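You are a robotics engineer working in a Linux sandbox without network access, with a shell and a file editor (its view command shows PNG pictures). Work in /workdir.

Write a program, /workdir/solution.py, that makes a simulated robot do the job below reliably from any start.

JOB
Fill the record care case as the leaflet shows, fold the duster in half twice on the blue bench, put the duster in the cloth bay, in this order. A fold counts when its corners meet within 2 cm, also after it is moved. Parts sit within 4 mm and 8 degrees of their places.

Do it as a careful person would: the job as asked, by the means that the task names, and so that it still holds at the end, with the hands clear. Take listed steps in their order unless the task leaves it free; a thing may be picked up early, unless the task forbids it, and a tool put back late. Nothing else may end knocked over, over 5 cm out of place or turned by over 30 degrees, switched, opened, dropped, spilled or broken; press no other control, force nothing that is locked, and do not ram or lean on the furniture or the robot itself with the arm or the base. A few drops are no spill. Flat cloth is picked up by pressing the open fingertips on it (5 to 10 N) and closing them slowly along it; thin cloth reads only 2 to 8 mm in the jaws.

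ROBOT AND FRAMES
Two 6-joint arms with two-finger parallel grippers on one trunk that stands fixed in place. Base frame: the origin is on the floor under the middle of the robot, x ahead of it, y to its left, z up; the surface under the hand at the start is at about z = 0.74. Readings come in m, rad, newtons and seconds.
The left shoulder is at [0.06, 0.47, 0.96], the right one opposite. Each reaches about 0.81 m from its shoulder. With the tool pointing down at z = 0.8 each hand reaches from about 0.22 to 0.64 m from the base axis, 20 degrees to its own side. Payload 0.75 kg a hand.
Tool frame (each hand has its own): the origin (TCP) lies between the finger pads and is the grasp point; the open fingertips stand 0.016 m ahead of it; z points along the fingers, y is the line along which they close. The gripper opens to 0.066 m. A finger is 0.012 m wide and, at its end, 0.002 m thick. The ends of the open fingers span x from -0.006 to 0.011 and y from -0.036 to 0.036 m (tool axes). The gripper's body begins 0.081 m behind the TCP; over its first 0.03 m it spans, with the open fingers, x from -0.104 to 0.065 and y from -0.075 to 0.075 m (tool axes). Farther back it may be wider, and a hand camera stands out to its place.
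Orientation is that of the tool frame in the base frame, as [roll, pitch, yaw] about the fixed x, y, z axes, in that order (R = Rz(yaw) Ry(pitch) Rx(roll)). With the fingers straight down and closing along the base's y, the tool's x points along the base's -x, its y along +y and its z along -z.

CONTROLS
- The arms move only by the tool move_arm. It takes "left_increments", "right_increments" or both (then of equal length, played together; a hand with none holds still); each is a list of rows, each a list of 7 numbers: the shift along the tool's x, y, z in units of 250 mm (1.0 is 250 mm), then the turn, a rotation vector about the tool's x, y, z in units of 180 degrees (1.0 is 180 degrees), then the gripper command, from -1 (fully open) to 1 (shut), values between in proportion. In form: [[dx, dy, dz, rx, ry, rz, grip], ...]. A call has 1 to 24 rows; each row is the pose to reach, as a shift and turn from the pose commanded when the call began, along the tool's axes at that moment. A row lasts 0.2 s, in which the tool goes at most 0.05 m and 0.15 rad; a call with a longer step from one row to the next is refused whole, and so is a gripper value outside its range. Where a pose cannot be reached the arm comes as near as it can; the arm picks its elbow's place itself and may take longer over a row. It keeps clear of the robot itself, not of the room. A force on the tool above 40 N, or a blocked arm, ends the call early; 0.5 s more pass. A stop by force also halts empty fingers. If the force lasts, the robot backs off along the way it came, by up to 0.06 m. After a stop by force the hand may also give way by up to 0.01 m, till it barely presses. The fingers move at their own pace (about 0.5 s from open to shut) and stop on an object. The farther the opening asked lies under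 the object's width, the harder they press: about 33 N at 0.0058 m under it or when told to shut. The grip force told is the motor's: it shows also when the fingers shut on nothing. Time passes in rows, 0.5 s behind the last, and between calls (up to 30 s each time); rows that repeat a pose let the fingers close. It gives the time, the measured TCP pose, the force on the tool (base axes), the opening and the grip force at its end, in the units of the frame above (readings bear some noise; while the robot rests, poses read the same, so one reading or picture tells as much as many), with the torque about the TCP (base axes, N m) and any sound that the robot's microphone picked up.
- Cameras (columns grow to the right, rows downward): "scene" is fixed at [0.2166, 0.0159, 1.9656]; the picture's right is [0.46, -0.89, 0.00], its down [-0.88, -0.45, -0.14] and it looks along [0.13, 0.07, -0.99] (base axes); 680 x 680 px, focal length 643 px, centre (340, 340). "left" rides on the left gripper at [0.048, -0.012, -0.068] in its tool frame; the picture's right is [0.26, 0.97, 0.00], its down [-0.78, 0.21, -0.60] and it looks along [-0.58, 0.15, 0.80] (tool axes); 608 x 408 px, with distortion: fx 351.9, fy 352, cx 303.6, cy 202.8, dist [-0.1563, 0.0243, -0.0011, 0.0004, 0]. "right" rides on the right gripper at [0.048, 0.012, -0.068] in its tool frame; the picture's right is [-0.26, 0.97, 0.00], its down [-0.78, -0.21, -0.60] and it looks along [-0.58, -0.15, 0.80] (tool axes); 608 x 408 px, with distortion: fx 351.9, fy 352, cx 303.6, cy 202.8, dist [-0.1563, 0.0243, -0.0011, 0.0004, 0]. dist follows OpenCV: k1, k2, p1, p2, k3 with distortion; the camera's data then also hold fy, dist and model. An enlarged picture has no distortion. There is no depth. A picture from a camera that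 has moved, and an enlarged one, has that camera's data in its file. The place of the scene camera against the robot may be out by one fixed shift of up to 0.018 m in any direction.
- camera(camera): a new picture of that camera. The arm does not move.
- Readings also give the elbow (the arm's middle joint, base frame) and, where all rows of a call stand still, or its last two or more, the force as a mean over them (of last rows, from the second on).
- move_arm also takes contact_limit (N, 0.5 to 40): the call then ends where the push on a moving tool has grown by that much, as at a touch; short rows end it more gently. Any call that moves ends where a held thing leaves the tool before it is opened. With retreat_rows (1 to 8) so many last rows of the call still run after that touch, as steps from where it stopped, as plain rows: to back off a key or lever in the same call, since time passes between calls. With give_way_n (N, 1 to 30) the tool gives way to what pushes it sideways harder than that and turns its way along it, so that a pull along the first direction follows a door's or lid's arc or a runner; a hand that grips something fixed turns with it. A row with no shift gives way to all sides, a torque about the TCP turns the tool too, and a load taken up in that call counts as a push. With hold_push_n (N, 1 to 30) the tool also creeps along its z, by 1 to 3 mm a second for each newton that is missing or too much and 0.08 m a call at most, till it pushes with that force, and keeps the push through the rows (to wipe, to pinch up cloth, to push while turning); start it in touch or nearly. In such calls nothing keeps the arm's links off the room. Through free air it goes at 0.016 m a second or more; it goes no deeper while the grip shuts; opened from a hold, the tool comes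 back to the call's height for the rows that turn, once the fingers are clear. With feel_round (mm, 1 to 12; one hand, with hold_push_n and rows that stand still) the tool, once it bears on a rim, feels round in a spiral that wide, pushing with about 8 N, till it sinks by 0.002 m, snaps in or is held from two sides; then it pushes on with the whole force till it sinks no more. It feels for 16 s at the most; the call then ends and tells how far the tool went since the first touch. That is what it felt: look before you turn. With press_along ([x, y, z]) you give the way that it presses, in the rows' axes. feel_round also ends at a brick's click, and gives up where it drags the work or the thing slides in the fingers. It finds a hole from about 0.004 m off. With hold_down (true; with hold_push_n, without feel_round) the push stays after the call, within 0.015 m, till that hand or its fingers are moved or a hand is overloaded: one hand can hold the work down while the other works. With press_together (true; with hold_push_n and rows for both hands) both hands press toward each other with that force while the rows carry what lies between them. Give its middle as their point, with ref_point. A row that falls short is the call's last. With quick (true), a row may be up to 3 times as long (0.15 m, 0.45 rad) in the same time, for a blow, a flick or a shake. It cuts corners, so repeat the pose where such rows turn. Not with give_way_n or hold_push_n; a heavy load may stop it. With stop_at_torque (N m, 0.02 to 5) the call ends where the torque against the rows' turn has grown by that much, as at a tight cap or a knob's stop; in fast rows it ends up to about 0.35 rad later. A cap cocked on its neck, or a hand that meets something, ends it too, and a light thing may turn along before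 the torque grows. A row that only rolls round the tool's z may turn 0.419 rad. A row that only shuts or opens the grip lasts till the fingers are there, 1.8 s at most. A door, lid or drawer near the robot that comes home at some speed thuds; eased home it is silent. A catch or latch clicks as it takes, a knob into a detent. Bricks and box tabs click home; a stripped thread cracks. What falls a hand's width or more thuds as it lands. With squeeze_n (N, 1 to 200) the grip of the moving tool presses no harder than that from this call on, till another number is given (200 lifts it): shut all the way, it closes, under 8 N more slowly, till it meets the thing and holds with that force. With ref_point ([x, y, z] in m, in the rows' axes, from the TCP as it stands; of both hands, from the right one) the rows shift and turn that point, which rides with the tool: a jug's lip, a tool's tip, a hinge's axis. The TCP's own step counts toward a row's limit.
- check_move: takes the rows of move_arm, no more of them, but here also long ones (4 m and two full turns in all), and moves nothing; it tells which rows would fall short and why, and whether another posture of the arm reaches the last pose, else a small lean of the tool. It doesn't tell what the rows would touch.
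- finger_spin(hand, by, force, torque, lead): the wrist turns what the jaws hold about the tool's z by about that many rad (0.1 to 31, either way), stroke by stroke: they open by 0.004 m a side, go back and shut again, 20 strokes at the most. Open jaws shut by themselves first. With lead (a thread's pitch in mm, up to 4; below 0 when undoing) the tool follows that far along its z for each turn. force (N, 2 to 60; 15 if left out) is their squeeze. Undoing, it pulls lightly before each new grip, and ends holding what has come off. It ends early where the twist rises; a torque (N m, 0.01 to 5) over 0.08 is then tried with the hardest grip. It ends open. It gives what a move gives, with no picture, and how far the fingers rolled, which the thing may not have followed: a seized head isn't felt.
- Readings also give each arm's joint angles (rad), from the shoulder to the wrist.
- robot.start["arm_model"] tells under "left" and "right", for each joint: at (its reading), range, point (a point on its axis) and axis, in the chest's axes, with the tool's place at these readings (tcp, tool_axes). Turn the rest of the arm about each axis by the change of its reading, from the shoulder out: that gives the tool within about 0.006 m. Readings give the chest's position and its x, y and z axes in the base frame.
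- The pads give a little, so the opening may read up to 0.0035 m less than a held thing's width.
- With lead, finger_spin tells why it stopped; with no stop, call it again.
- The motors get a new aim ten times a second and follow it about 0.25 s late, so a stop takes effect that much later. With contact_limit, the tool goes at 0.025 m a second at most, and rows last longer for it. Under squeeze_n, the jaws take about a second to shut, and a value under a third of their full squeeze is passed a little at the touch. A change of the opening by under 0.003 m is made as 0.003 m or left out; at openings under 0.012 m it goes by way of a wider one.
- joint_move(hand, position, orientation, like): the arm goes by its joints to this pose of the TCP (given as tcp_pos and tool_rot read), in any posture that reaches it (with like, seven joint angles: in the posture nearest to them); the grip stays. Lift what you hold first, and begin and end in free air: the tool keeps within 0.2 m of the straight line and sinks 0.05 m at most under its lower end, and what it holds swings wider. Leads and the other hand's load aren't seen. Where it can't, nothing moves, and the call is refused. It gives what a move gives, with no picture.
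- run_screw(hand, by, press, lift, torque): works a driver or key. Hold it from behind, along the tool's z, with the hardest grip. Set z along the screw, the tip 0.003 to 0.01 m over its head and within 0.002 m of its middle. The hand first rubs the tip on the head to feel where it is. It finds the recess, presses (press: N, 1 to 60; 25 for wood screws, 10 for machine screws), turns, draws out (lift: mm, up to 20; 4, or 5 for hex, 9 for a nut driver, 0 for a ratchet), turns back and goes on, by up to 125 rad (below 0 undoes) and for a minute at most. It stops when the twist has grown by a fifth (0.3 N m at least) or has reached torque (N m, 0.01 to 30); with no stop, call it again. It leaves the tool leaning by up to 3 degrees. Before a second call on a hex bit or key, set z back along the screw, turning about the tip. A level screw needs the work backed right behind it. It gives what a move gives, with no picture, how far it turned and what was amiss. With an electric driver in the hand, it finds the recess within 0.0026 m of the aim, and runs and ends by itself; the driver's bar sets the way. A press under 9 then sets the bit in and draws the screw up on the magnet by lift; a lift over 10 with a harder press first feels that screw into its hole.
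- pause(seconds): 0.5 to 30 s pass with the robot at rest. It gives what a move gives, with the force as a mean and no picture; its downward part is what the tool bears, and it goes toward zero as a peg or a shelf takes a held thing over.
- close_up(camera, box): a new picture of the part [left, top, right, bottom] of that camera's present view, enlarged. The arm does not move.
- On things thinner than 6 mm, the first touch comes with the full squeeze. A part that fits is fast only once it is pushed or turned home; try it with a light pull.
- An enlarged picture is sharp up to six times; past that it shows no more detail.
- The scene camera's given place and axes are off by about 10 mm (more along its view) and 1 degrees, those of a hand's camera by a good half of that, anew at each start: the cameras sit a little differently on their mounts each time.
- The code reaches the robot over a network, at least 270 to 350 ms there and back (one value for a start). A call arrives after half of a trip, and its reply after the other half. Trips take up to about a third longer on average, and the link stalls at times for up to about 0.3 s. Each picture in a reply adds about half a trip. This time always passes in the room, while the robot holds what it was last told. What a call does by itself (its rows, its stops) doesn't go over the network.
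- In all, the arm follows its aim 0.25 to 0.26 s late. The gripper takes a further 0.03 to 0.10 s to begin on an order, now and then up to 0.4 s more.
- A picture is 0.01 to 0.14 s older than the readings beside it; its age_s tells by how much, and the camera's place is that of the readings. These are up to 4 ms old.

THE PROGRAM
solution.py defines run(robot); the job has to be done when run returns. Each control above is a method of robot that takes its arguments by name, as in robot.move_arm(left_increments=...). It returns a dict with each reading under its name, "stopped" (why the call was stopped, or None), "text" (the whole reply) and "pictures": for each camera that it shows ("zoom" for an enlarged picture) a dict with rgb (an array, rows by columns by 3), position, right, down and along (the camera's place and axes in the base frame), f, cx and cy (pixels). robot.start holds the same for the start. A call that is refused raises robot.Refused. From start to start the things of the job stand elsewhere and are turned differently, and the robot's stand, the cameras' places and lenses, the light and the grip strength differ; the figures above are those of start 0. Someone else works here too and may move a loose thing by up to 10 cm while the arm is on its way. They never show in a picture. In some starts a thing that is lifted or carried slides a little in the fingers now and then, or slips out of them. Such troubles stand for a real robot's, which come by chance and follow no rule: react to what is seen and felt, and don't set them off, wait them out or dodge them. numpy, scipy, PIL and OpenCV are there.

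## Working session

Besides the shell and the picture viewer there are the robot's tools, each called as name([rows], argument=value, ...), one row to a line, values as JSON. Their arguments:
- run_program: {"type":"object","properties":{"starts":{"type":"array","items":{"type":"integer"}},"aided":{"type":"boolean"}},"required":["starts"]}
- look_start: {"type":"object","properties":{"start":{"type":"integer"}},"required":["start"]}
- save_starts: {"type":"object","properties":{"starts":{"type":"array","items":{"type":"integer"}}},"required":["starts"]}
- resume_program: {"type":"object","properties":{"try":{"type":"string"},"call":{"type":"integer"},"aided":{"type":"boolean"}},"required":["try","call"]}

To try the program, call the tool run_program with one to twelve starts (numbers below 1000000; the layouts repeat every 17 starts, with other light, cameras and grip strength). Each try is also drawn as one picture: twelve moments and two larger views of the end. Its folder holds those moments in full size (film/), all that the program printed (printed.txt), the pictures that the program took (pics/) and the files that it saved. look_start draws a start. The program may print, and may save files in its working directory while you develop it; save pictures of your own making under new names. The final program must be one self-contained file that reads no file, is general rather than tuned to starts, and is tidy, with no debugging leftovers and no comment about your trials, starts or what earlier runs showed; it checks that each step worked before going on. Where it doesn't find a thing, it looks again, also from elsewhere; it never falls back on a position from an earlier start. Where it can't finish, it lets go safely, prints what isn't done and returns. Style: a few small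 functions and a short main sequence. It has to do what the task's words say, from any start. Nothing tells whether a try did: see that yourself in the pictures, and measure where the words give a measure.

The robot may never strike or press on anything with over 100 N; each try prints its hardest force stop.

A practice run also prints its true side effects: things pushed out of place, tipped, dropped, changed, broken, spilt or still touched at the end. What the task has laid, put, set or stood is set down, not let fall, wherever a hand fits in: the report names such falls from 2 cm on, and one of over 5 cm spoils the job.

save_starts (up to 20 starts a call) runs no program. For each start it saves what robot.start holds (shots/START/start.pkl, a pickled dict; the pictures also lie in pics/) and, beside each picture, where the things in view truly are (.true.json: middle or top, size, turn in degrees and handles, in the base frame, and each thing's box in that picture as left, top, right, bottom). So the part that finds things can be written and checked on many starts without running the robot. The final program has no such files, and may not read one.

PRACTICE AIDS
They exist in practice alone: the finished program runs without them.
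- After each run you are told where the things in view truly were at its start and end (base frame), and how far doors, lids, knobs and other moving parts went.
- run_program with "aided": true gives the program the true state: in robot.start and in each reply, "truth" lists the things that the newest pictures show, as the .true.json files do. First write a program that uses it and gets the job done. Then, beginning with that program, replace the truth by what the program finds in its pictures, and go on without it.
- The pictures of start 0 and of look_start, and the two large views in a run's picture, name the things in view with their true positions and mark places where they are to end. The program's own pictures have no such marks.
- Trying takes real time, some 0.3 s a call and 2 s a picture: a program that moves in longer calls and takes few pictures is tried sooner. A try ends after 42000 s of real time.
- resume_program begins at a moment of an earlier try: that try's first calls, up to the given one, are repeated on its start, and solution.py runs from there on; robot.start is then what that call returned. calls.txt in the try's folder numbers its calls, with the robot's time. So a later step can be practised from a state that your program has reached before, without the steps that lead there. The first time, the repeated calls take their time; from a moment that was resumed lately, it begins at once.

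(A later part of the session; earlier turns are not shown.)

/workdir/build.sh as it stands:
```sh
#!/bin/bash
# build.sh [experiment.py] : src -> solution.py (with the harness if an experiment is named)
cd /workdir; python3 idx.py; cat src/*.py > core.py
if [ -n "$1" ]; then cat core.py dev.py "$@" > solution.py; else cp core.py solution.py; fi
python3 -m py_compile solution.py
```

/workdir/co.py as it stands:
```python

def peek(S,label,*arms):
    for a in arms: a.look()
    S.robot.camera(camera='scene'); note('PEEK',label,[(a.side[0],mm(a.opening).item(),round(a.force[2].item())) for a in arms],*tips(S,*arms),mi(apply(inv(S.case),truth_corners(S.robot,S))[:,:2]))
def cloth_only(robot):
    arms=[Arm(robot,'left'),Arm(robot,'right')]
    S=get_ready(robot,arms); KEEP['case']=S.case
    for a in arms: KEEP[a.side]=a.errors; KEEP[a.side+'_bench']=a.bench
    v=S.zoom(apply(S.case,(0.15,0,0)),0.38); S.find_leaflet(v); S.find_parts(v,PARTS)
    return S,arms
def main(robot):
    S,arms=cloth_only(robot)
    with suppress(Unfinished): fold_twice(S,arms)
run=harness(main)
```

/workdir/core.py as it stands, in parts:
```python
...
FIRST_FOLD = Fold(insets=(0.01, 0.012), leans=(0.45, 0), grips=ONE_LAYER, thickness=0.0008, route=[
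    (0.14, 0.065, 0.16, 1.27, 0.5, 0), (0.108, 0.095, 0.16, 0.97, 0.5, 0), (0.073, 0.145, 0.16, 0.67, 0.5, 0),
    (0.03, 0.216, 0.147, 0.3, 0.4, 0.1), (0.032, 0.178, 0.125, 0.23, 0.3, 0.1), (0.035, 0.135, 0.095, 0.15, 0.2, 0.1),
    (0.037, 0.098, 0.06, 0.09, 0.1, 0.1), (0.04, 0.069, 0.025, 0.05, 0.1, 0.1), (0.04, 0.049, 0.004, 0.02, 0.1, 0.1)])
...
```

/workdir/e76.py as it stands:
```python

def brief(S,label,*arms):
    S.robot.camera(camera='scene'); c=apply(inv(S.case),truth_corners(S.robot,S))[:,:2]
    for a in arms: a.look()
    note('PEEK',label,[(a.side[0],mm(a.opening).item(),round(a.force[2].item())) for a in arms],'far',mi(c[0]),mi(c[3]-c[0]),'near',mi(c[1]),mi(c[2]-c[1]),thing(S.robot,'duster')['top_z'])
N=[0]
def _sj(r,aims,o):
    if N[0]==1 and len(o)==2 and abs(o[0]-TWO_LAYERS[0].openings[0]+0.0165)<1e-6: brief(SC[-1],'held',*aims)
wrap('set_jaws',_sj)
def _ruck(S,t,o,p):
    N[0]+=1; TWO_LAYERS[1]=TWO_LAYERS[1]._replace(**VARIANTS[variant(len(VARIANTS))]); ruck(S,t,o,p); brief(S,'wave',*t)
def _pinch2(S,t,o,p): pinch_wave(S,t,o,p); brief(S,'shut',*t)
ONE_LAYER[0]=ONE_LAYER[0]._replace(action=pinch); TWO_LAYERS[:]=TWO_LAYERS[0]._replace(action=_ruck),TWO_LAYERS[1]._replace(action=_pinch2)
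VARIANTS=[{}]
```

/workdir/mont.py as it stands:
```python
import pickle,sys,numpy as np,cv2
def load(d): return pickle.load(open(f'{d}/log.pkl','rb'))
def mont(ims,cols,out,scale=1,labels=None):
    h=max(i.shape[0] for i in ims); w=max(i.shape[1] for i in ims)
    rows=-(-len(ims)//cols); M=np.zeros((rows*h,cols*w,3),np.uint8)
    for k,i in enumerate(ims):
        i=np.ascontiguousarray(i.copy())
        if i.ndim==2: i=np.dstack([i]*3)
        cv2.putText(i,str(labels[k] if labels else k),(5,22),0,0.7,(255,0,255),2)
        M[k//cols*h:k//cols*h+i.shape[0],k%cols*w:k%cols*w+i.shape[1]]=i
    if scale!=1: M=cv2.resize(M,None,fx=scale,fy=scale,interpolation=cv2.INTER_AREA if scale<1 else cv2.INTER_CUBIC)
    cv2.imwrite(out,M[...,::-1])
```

```bash
cd /workdir && cat src/70_main.py && cat tr.py trc.py dev.py | head -150
```

```text
# ---------------------------------------------------------------- the job

def get_ready(robot, arms):
    """Clear the fixed camera's view, find the case, and calibrate both arms on it."""
    eye = robot.start["pictures"]["scene"]["position"]
    for postures in zip(*[parkings(arm, eye) for arm in arms]):
        for arm, q in zip(arms, postures):
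            arm.parking = q
            persist(arm.swing_aside)
        with suppress(Unfinished):
            scene = Scene(robot)
            break
    else:
        raise Unfinished("the case was not found")
    for arm in arms:
        calibrate(arm, scene.case)
        persist(arm.swing_aside)
    return scene


def give_up(arm):
    """Set down what the hand holds, let go and lift the hand clear."""
    def rows(heights):
        return {arm.side + "_increments": [arm.row(raised(arm.aim, height)) for height in heights]}

    with suppress(arm.robot.Refused):
        if arm.grip == 0:
            arm.robot.move_arm(**rows(np.linspace(-0.01, -0.24, 24)), contact_limit=15)
            arm.grip = min(arm.opening + 2 * EASE + 0.004, OPEN)
            arm.robot.move_arm(**rows([0, 0, 0]))
        if arm.T[2, 3] < SAFE:
            arm.robot.move_arm(**rows(np.linspace(0.01, 0.12, 12)))


def run(robot):
    arms = [Arm(robot, "left"), Arm(robot, "right")]
    steps = {"fill the case": pack, "fold the duster twice": fold_twice, "put the duster in its bay": stow}
    try:
        scene = get_ready(robot, arms)
        for name, step in list(steps.items()):
            step(scene, arms)
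            del steps[name]
    except (Unfinished, Retry, robot.Refused) as trouble:
        for arm in arms:
            give_up(arm)
        print("Stopped: %s. Not done: %s." % (trouble, "; ".join(steps)))

# tracing wrappers
def short(p): return ''.join(w[0] for w in p.name.split())
def mm(v): return (np.asarray(v)*1000).round(1)
def wrap(name,after=None,before=None,owner=None):
    f=getattr(owner,name) if owner else globals()[name]
    def g(*a,**k):
        if before: before(*a,**k)
        r=f(*a,**k)
        if after: after(r,*a,**k)
        return r
    if owner: setattr(owner,name,g)
    else: globals()[name]=g
FITS=KEEP.setdefault('fits',[]); LAST={}
def terr(a,p,T):
    if not a.robot.last.get('truth'): return ''
    t=[t for t in a.robot.last['truth'] if t['name']==p.name]
    if not t: return 'nt'
    if 'W' not in LAST: LAST['W']=KEEP['case']@inv(flat(0.4,-0.355 if thing(a.robot,'blue bench')['top'][1]<0 else -0.155,BENCH))
    c=apply(LAST['W'],t[0]['centre']); e=apply(T,p.middle)-c; y=yaw_tool(a); KEEP.setdefault('truth',[]).append((CLOCK[1],p.name,c,t[0],a.T)); return 'TRUE-ERR',mm(apply(flat(0,0,0,-y),e)).tolist()
def yaw_tool(a): u=np.cross(a.T[:3,1],(0,0,1)); return np.arctan2(u[1],u[0])
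def tiltof(T): return np.degrees(np.arccos(np.clip(abs(T[2,2]),0,1))).round(1)
wrap('plan_move',lambda r,S,arms,p: note('PLAN',short(r.part),r.put.__name__,r.grasp.arm.side,'cost %.2f'%r.cost,'tilt',tiltof(r.grasp.T),'at',mm(S.places[r.part][:2,3]),'to',mm(r.goal[:3,3]),'q',np.degrees(r.grasp.arm.joints(r.goal@inv(r.grasp.held))).round()))
def _fp(r,v,p,T,*a,**k):
    LAST['m']=max(r[1],LAST.get('m',0)) if LAST.get('n')==v.n else r[1]; LAST['n']=v.n
wrap('fit_part',_fp)
wrap('see_part',lambda r,S,a,p,g: (FITS.append((LAST['n'],p.name,r)),note(' see_part',mm((r-g)[:3,3]),'m %.2f'%LAST['m'],*terr(a,p,r))))
wrap('see_held',lambda r,v,a,p,h: (FITS.append((v.n,p.name,a.T@r)),note(' held',mm((a.T@r-a.T@h)[:3,3]),'tilt',tiltof(a.T@r),'m %.2f'%LAST['m'],'open',a.opening,*terr(a,p,a.T@r),'prior',*terr(a,p,a.T@h)[1:])))
wrap('fit_case',lambda r,*a,**k: LAST.update(share=r[1]))
wrap('see_case',lambda r,S,v,g,pl: (FITS.append((v.n,'case',r)),note(' case',mm(apply(r,(0,-0.1,0))-apply(g,(0,-0.1,0))),'tilt',tiltof(r),'share %.2f'%LAST['share'])))
wrap('move',lambda r,a,*g,**k: note('  move',mm((a.T-g[-1])[:3,3]),'z',mm(a.T[2,3]-BENCH),'F',a.force),owner=Arm)
wrap('stay',lambda r,a,g,**k: note('  jaws',mm(g[-1]),mm(a.opening)),owner=Arm)
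def _sv(r,S,arms,lost=None):
    KEEP.setdefault('places',{})[[v.n for v in VIEWS if v.meta['f']>700][-1]]=(S.case,{p.name:T for p,T in S.places.items()})
    note('SURVEY',[(short(p),mm((inv(S.pocket(p))@S.places[p])[:2,3]).tolist()) for p in PARTS if support(S.case,S.places[p][:3,3])>BENCH],'case',mm(S.case[:2,3]),np.degrees(heading(S.case)).round(1))
wrap('survey',_sv)

wrap('withdraw',before=lambda S,arms,m,h: note('RETRY',short(m.part),repr(sys.exc_info()[1])[:110],'open',m.grasp.arm.opening,[f.name for f in traceback.extract_tb(sys.exc_info()[2])][1:4] if sys.exc_info()[2] else ''))
wrap('lower',lambda r,a,s,g,*k,**kw: note('  lower',mm(r),'z',mm(a.T[2,3]-BENCH),'F',a.force),owner=Arm)
wrap('sink',lambda r,*a: note('SINK',r))
def _ss(r,view,part,home):
    s=fit_part(view,part.sunk(),home,0.001,0.02,rise=0.0005); ps=[fit_part(view,part.sunk(),raised(home,z),0.002,0.1,rise=0.002) for z in (0.004,0.008,DEPTH)]; p=max(ps,key=lambda f:f[1])
    FITS.append((view.n,part.name,r)); KEEP.setdefault('seated',[]).append((view.n,part.name,home))
    note('SEATED',short(part),r is home,'m %.2f'%s[1],mm((s[0]-home)[:3,3]),'perch %.2f'%p[1],mm((p[0]-home)[:3,3]),tiltof(p[0]))
wrap('see_seated',_ss)
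def axis(T): return (np.degrees(np.arccos(T[2,2])).round().item(),np.degrees(bearing(T[:3,2])).round().item())
wrap('inspect',lambda r,S,arms,p,w: (FITS.append((LAST['n'],p.name,S.places[p])),note('INSPECT',short(p),mm(apply(S.places[p],p.middle)),axis(S.places[p]),'m %.2f'%LAST['m'],'was',mm(apply(LAST['was'],p.middle)),axis(LAST['was']),'true',S.robot.truth and mm(apply(room(S.robot,S),thing(S.robot,p.name)['centre'])))),before=lambda S,arms,p,w: LAST.update(was=S.places[p]))
def _gr(S,robot,arms):
    KEEP['case']=S.case; note('case',S.case[:3,3],heading(S.case))
    for a in arms: KEEP[a.side]=a.errors; KEEP[a.side+'_bench']=a.bench; KEEP[a.side+'_mount']=a.mount
wrap('get_ready',_gr)

# tracing wrappers for the cloth
def mm(v): return (np.asarray(v)*1000).round(1)
def mi(v): return str((np.asarray(v)*1000).round().astype(int).tolist()).replace(' ','')
def wrap(name,after=None,before=None,owner=None):
    f=getattr(owner,name) if owner else globals()[name]
    def g(*a,**k):
        if before: before(*a,**k)
        r=f(*a,**k)
        if after: after(r,*a,**k)
        return r
    if owner: setattr(owner,name,g)
    else: globals()[name]=g
def truth_corners(robot,S): return apply(room(robot,S),np.array(thing(robot,'duster')['own_corners']))
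def tcorners(S,label='',half=0.26,at=(0.02,0.26,0)):
    robot=S.robot; v=S.zoom(apply(S.case,at),half)
    if not robot.truth: return
    t=thing(robot,'duster'); c=truth_corners(robot,S); KEEP.setdefault('corners',{})[v.n]=c
    d=np.linalg.norm(c[:,None]-c,axis=-1)*1000
    note('TRUE',label,mi(apply(inv(S.case),c)),'d',d[np.triu_indices(4,1)].round().astype(int),'top',t['top_z']); return c
def variant(n):
    f='/workdir/cache/variant'; k=int(open(f).read()) if os.path.exists(f) else 0; open(f,'w').write(str(k+1)); note('VARIANT',k%n); return k%n
def packed(robot,pat,jump=True):
    S,L,R=resumed(robot,pat); S.places={p:S.pocket(p) for p in PARTS}; S.leaflet=None; S.duster=None
    if jump:
        L.jump(L.place(L.parking)); R.jump(R.place(R.parking)); S.find_leaflet(S.zoom(apply(S.case,(0.15,0,0)),0.38))
    return S,L,R
def _sd(r,S,a):
    extra=''
    if S.robot.truth:
        c=truth_corners(S.robot,S); d=np.linalg.norm(c[:,None,:2]-r[:,:2],axis=-1); extra='off '+mi(c[:,:2]-r[d.argmin(1),:2])
    note('see',a.side[0],mi(apply(inv(S.case),r)[:,:2]),'spans',mi(spans(r)),extra)
wrap('see_duster',_sd)
wrap('release',lambda r,S,arms: tcorners(S,'released'))
wrap('pinch',lambda r,S,t,*k,**o: note('pinched',[(a.side[0],mm(a.opening).item()) for a in t]))
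wrap('press',lambda r,S,t,o,p: note('pressed',[(a.side[0],mi(present_touch(a,0)[:3]-t[a][:3]),'roll',round(a.T[2,1],3),'lean',present_touch(a,0)[4].round(2).item(),a.force[2].round().item()) for a in t]))
wrap('slide',before=lambda S,t,g: note('slide',[mi(apply(inv(S.case),s[:3])) for s in t.values()],'->',mi(apply(inv(S.case),g[:3])),g[3].round(2)))
wrap('in_bay',lambda r,S,a: (tcorners(S,'END',0.16,(0,0.06,0)),note('IN_BAY',r)))
wrap('release',before=lambda S,arms: sys.exc_info()[1] and note('RETRY cloth',repr(sys.exc_info()[1])[:100],[a.opening for a in arms]))
def which(robot):
    """the run whose log holds the moment that is resumed"""
    import glob
    I=pickle.load(open('/workdir/cache/index.pkl','rb')); I.pop('done'); r=robot.start
    K=np.array([np.r_[k[0]/1000,k[1],k[2]] for k in I]); return list(I.values())[np.linalg.norm(K-np.r_[r['clock']/1000,r['left_tcp_pos'],r['right_tcp_pos']],axis=1).argmin()]
def tips(S,*arms): return [mi(apply(inv(S.case),present_touch(a,0)[:3])) for a in arms]
SC=[]
wrap('fold_twice',before=lambda S,arms: (SC.append(S),note('PACKED')))
wrap('duster_moved',lambda r,S: r and note('MOVED'))
wrap('give_up',before=lambda a: a.side=='left' and note(traceback.format_exc()))
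def _carry(r,routes,*a):
    S=SC and SC[-1]
    if S and S.robot.truth and len(routes)==2 and min(a.T[2,3] for a in routes)>BENCH+0.1:
        S.robot.camera(camera='scene'); note('LIFTED',*tips(S,*routes),mi(apply(inv(S.case),truth_corners(S.robot,S))))
wrap('carry',_carry)
wrap('corner_tip',lambda r,S,a,g,i: note('tip',mi(r-g)))
def _pj(r,S,t,*k,**o): [S.robot.close_up(camera=a.side,box=[200,0,500,225]) for a in t]
wrap('pinch',_pj)

# ======== development harness (not part of the final program)
import pickle, time, traceback, sys
LOG=[]; NOTE=open('notes.txt','w')
np.set_printoptions(precision=4,suppress=True,linewidth=200)
CLOCK=[0.0,0]
def note(*a): print('[%d %.0f]'%(CLOCK[1],CLOCK[0]),*a,file=NOTE,flush=True)
class Spy:
    def __init__(s,robot): s._r=robot; s.start=robot.start; s.Refused=robot.Refused; s.truth=robot.start.get('truth')
    def __getattr__(s,name):
        f=getattr(s._r,name)
        def call(**kw):
            r=f(**kw); CLOCK[1]+=1; CLOCK[0]=r.get('clock',CLOCK[0]); s.last=r
            if r.get('truth'): s.truth=list({t['name']:t for t in (s.truth or [])+r['truth']}.values())
            LOG.append(dict(n=CLOCK[1],call=name,kw=kw,r={k:v for k,v in r.items() if k!='pictures'}))
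            extra=[l for l in r['text'].split('\n') if not l.startswith(('clock','left_','right_','chest','taken')) and 'joints allow' not in l and 'times; it' not in l and 'stops so far' not in l]
            if r['stopped'] or extra: note('REPLY',name,*([r['stopped']] if r['stopped'] else extra))
            return r
        return call
VIEWS=[]
_vi=View.__init__
def _vinit(s,pic):
    _vi(s,pic); s.n=CLOCK[1]; VIEWS.append(s); s.meta={k:v for k,v in pic.items() if k!='rgb'}
    if len(VIEWS)>22: o=VIEWS[-20]; o.rgb=o.smooth=None; o.hidden=np.packbits(o.hidden); o.packed=True
View.__init__=_vinit
KEEP={}
def thing(robot,name): return [t for t in robot.truth if t['name']==name][0]
def harness(main):
    def run(robot):
        t0=time.process_time(); spy=Spy(robot)
        try: main(spy)
        except Exception: note(traceback.format_exc()); print(traceback.format_exc().splitlines()[-1][:150])
        finally:
            note('cpu',time.process_time()-t0)
            pickle.dump(dict(log=LOG,keep=KEEP,start={k:v for k,v in robot.start.items() if k!='pictures'},views=[dict(n=v.n,T=v.T,bench=v.bench,meta=v.meta,hidden=v.hidden if getattr(v,'packed',0) else np.packbits(v.hidden)) for v in VIEWS]),open('log.pkl','wb'))
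    return run
import os, hashlib
def setup(robot,sides=('left','right')):
    """park, find the case, calibrate (cached between dev runs)"""
    arms={s:Arm(robot,s) for s in ('left','right')}
    for a in arms.values(): a.jump(a.parking)
    S=Scene(robot); KEEP['case']=S.case; note('case',S.case[:3,3],heading(S.case))
```

```bash
cd /workdir && cat tools.py | head -80; ls runs | tail -30; grep -h pressed runs/215*/notes.txt | head -24
```

```text
import pickle,glob,json,cv2,numpy as np,os
from mont import mont
from core import *
np.set_printoptions(precision=4,suppress=True,linewidth=200)
def rd(pat): return sorted(glob.glob(f'/workdir/runs/{pat}*'))
_L={}
def load(d):
    if d not in _L: _L[d]=pickle.load(open(f'{d}/log.pkl','rb'))
    return _L[d]
_M={}
def view(d,n):
    D=load(d); v=[v for v in D['views'] if v['n']==n][0]
    if d not in _M:
        fs=[f for f in sorted(glob.glob(f'{d}/pics/*.json')) if not f.endswith('true.json') and not os.path.basename(f).startswith('000')]
        fs.sort(key=lambda f:int(os.path.basename(f).split('_')[0])); _M[d]=[(f,json.load(open(f))) for f in fs]
    ns=[l['n'] for l in D['log'] if l['call'] in ('camera','close_up')]; f=_M[d][ns.index(n)-len(ns)][0]
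    V=View(dict(v['meta'],rgb=cv2.imread(f[:-5]+'.png')[...,::-1].copy())); V.T=v['T']; V.n=n; V.file=f; V.bench=v.get('bench',V.bench)
    V.hidden=np.unpackbits(v['hidden'])[:V.hidden.size].reshape(V.hidden.shape); return V
def dots(im,px,col=(0,255,0),r=10):
    for p in px: cv2.circle(im,tuple(np.clip(np.round(p*16),-1e5,1e5).astype(int).tolist()),r,col,-1,cv2.LINE_AA,4)
    return im
def overlay(v,edges,T,im=None,col=(0,255,0),r=10):
    im=np.ascontiguousarray(v.rgb.copy()) if im is None else im
    cs,_=cv2.findContours(v.hidden,0,1); cv2.drawContours(im,cs,-1,(255,0,0),1)
    return dots(im,edge_pixels(v,edges,T)[1],col,r)
class _R:
    def __init__(s,D): s.start=D['start']
def arms_of(d):
    D=load(d); src=load(rd(D['keep']['resumed'])[0]) if 'resumed' in D['keep'] else D
    r=_R(src); r.start={**src['start'],**D['start'],'pictures':{s:dict(D['views'][0]['meta'],rgb=np.zeros((16,16,3),np.uint8)) for s in ('left','right')}}; A=[Arm(r,s) for s in ('left','right')]
    for a in A: a.errors=D['keep'].get(a.side,np.zeros(18)); a.mount=D['keep'].get(a.side+'_mount',MOUNTS[a.side])
    return A
def skeleton(a,q):
    """told-frame points with radii"""
    T=a.shoulder@forward(q); up=a.shoulder@pose(turn=(0,0,q[0]))@pose(turn=(0,q[1]+CRANK,0))@pose((0,0,UPPER)); wr=apply(T,(0,0,-HAND))
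    link=np.vstack([np.linspace(up[:3,3],wr,12),np.linspace(wr,apply(T,(0,0,-0.11)),5)])
    box=np.vstack([grid(np.linspace(-0.105,-0.04,4),np.linspace(-0.04,0.04,4),(-0.085,-0.13)),grid(np.linspace(-0.03,0.034,3),np.linspace(-0.075,0.075,7),(-0.065,-0.1)),grid([0.067],(-0.025,0.025),(-0.066,-0.1))])
    return np.vstack([link,apply(T,box)]),np.r_[np.full(len(link),0.035),np.zeros(len(box))]
def apart(L,qL,R,qR):
    (a,ra),(b,rb)=skeleton(L,qL),skeleton(R,qR); return (np.linalg.norm(a[:,None]-b,axis=-1)-ra[:,None]-rb).min()

def scene_at(d,n):
    """the scene as surveyed from the last zoom up to call n"""
    D=load(d); S=Scene.__new__(Scene); S.case=D['keep']['case']; S.places={}; S.failed=[]; S.whole=view(d,[v['n'] for v in D['views'] if v['n']][0])
    if 'places' in D['keep']:
        k=max(k for k in D['keep']['places'] if k<=n); S.case,pl=D['keep']['places'][k]; S.places={p:pl[p.name] for p in PARTS if p.name in pl}; V=view(d,k)
    else:
        V=view(d,[v['n'] for v in D['views'] if v['n']<=n and v['meta']['f']>700][-1]); S.leaflet=None; S.find_leaflet(V); S.find_parts(V,PARTS)
    S.find_leaflet(V); S.find_bare(V); S.latest=V; return S,V

MOUNTS = {"left": pose((0.0476, -0.0125, -0.0677), (-0.5435, -0.4178, 1.2642)),
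          "right": pose((0.0475, 0.0125, -0.0668), (-0.4484, -0.5820, 1.7592))}

def raw(f,case=None):
    """a picture of a clean run, levelled on the case"""
    V=View(dict(json.load(open(f[:-4]+'.json')),rgb=cv2.imread(f)[...,::-1].copy())); s=int(f.split('start')[1].split('/')[0].split('_')[0])
    case=flat(0.4,-0.355 if s%17==7 else -0.155,BENCH) if case is None else case
    g=match_case(V,case[:2,3],0.09,np.arange(-0.2,0.21,0.05)); seen,share,_=fit_case(V,g); V.T=case@inv(seen)@V.T; V.share=share; V.case=case; return V
def pics(d,kind=''): return sorted(glob.glob(d+'/pics/*%s.png'%kind),key=lambda f:int(os.path.basename(f).split('_')[0]))

def pic(f): return dict(json.load(open(f[:-4]+'.json')),rgb=cv2.imread(f)[...,::-1].copy())
def replay(d):
    """scene and arms of a clean run, from its pictures"""
    class R:
        start=pickle.load(open('/workdir/shots/%s/start.pkl'%d.split('start')[1].split('_')[0],'rb'))
        def camera(s,camera): return {'pictures':{'scene':pic(pics(d,'scene')[0 if not os.path.basename(pics(d,'scene')[0]).startswith('000') else 1])}}
        def close_up(s,camera,box): return {'pictures':{'zoom':pic(pics(d,'zoom')[0])}}
    r=R(); S=Scene(r); A=[Arm(r,s) for s in ('left','right')]
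    for a in A:
        vs=[View(pic(f)) for f in pics(d,a.side) if not os.path.basename(f).startswith('000')][:8]; sg=[]
        for v in vs:
            lookat(a,v,OPEN); g=S.case if len(sg)>2 else match_case(v,S.case[:2,3],0.09,heading(S.case)+np.arange(-0.2,0.21,0.05))
            sg+=filter(None,[sight_case(v,g)]); solve_errors(a,S.case,sg)
        for v in vs: v.T=a.eye(v.told)
        solve_errors(a,S.case,list(filter(None,[sight_case(v,S.case) for v in vs]))); a.bench=np.median([v.bench for v in vs],axis=0)
    return S,A
def lookat(a,v,opening):
    a.told=v.told@inv(a.mount); a.opening=opening; v.T=a.eye(v.told); v.bench=v.bench if a.bench is None else a.bench
    for side in (-1,1):
        c=finger_corners(opening,side); sh=np.linspace(0,1,8)[:,None,None,None]
211_start250
211_start251
211_start252
211_start253
212_start254
212_start255
212_start256
212_start257
212_start258
212_start259
212_start260
212_start261
212_start262
212_start263
212_start264
212_start265
213_start1905
214_start1962
215_start3401
215_start3418
215_start3435
215_start3452
215_start3469
215_start3486
215_start3503
215_start3520
215_start3537
215_start3554
215_start3571
215_start3588
[61 144] pressed [('l', '[1,0,2]', 'roll', np.float64(0.004), 'lean', 0.0, 10.0)]
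[80 196] pressed [('r', '[2,1,3]', 'roll', np.float64(0.003), 'lean', 0.59, 16.0), ('l', '[1,0,3]', 'roll', np.float64(-0.005), 'lean', 0.0, 25.0)]
[130 302] pressed [('r', '[0,0,3]', 'roll', np.float64(0.008), 'lean', 0.61, 25.0), ('l', '[1,0,1]', 'roll', np.float64(-0.002), 'lean', -0.25, 28.0)]
[147 326] pressed [('r', '[1,1,3]', 'roll', np.float64(0.002), 'lean', 0.64, 24.0), ('l', '[1,0,1]', 'roll', np.float64(-0.001), 'lean', -0.25, 25.0)]
[63 152] pressed [('l', '[1,0,1]', 'roll', np.float64(0.004), 'lean', 0.0, 9.0)]
[82 203] pressed [('r', '[3,0,3]', 'roll', np.float64(-0.0), 'lean', 0.56, 16.0), ('l', '[2,0,1]', 'roll', np.float64(-0.005), 'lean', -0.0, 21.0)]
[132 305] pressed [('r', '[1,0,3]', 'roll', np.float64(0.006), 'lean', 0.64, 24.0), ('l', '[0,1,0]', 'roll', np.float64(0.002), 'lean', -0.25, 30.0)]
[150 328] pressed [('r', '[2,1,3]', 'roll', np.float64(0.003), 'lean', 0.68, 25.0), ('l', '[-1,1,0]', 'roll', np.float64(0.002), 'lean', -0.25, 27.0)]
[60 139] pressed [('l', '[1,-1,3]', 'roll', np.float64(0.005), 'lean', 0.0, 9.0)]
[79 190] pressed [('r', '[3,1,3]', 'roll', np.float64(-0.002), 'lean', 0.57, 17.0), ('l', '[3,0,3]', 'roll', np.float64(-0.012), 'lean', -0.0, 22.0)]
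[129 294] pressed [('r', '[1,1,3]', 'roll', np.float64(0.0), 'lean', 0.63, 25.0), ('l', '[1,1,2]', 'roll', np.float64(-0.003), 'lean', -0.25, 29.0)]
[146 317] pressed [('r', '[1,-1,3]', 'roll', np.float64(0.0), 'lean', 0.65, 22.0), ('l', '[1,0,2]', 'roll', np.float64(-0.002), 'lean', -0.25, 25.0)]
[61 150] pressed [('l', '[1,0,3]', 'roll', np.float64(0.005), 'lean', 0.0, 13.0)]
[80 203] pressed [('r', '[3,0,3]', 'roll', np.float64(0.002), 'lean', 0.58, 16.0), ('l', '[2,0,4]', 'roll', np.float64(-0.009), 'lean', -0.0, 27.0)]
[131 310] pressed [('r', '[1,1,3]', 'roll', np.float64(0.006), 'lean', 0.63, 24.0), ('l', '[1,0,2]', 'roll', np.float64(-0.006), 'lean', -0.25, 29.0)]
[148 334] pressed [('r', '[3,0,3]', 'roll', np.float64(0.001), 'lean', 0.64, 22.0), ('l', '[1,0,2]', 'roll', np.float64(-0.004), 'lean', -0.25, 23.0)]
[59 135] pressed [('l', '[1,-1,2]', 'roll', np.float64(0.003), 'lean', 0.0, 9.0)]
[78 187] pressed [('r', '[1,2,3]', 'roll', np.float64(-0.001), 'lean', 0.54, 16.0), ('l', '[3,1,3]', 'roll', np.float64(-0.01), 'lean', -0.0, 22.0)]
[128 293] pressed [('r', '[1,0,3]', 'roll', np.float64(-0.001), 'lean', 0.59, 28.0), ('l', '[0,0,1]', 'roll', np.float64(-0.001), 'lean', -0.25, 29.0)]
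[146 317] pressed [('r', '[3,1,2]', 'roll', np.float64(-0.0), 'lean', 0.62, 27.0), ('l', '[0,0,1]', 'roll', np.float64(-0.002), 'lean', -0.25, 29.0)]
[63 148] pressed [('l', '[1,0,2]', 'roll', np.float64(0.005), 'lean', 0.0, 11.0)]
[82 200] pressed [('r', '[1,1,3]', 'roll', np.float64(0.0), 'lean', 0.56, 17.0), ('l', '[1,0,3]', 'roll', np.float64(-0.005), 'lean', -0.0, 21.0)]
[132 304] pressed [('r', '[1,0,3]', 'roll', np.float64(0.003), 'lean', 0.6, 25.0), ('l', '[0,0,2]', 'roll', np.float64(-0.0), 'lean', -0.25, 31.0)]
[151 329] pressed [('r', '[1,1,3]', 'roll', np.float64(0.004), 'lean', 0.63, 24.0), ('l', '[0,0,2]', 'roll', np.float64(-0.002), 'lean', -0.25, 27.0)]
```

```bash
cd /workdir && cat > e94.py <<'E'
YAWS=[0.05,0.10]; YAW=[0]
ROUTES=[FIRST_FOLD.route]*len(YAWS)
_v=variant
def variant(n):
    k=_v(n); YAW[0]=YAWS[k] if n==len(YAWS) else YAW[0]; return k
_le=line_ends
def line_ends(S,L,R,c,way,grip):
    t=_le(S,L,R,c,way,grip)
    if len(way.grips)==1: t[R][3]+=YAW[0]
    return t
E
./build.sh tr.py trc.py e76.py e93.py e94.py co.py && echo 0 > cache/variant && python3 -c "print([3401+17*k for k in range(12,24)])"
```

```text
[3605, 3622, 3639, 3656, 3673, 3690, 3707, 3724, 3741, 3758, 3775, 3792]
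```

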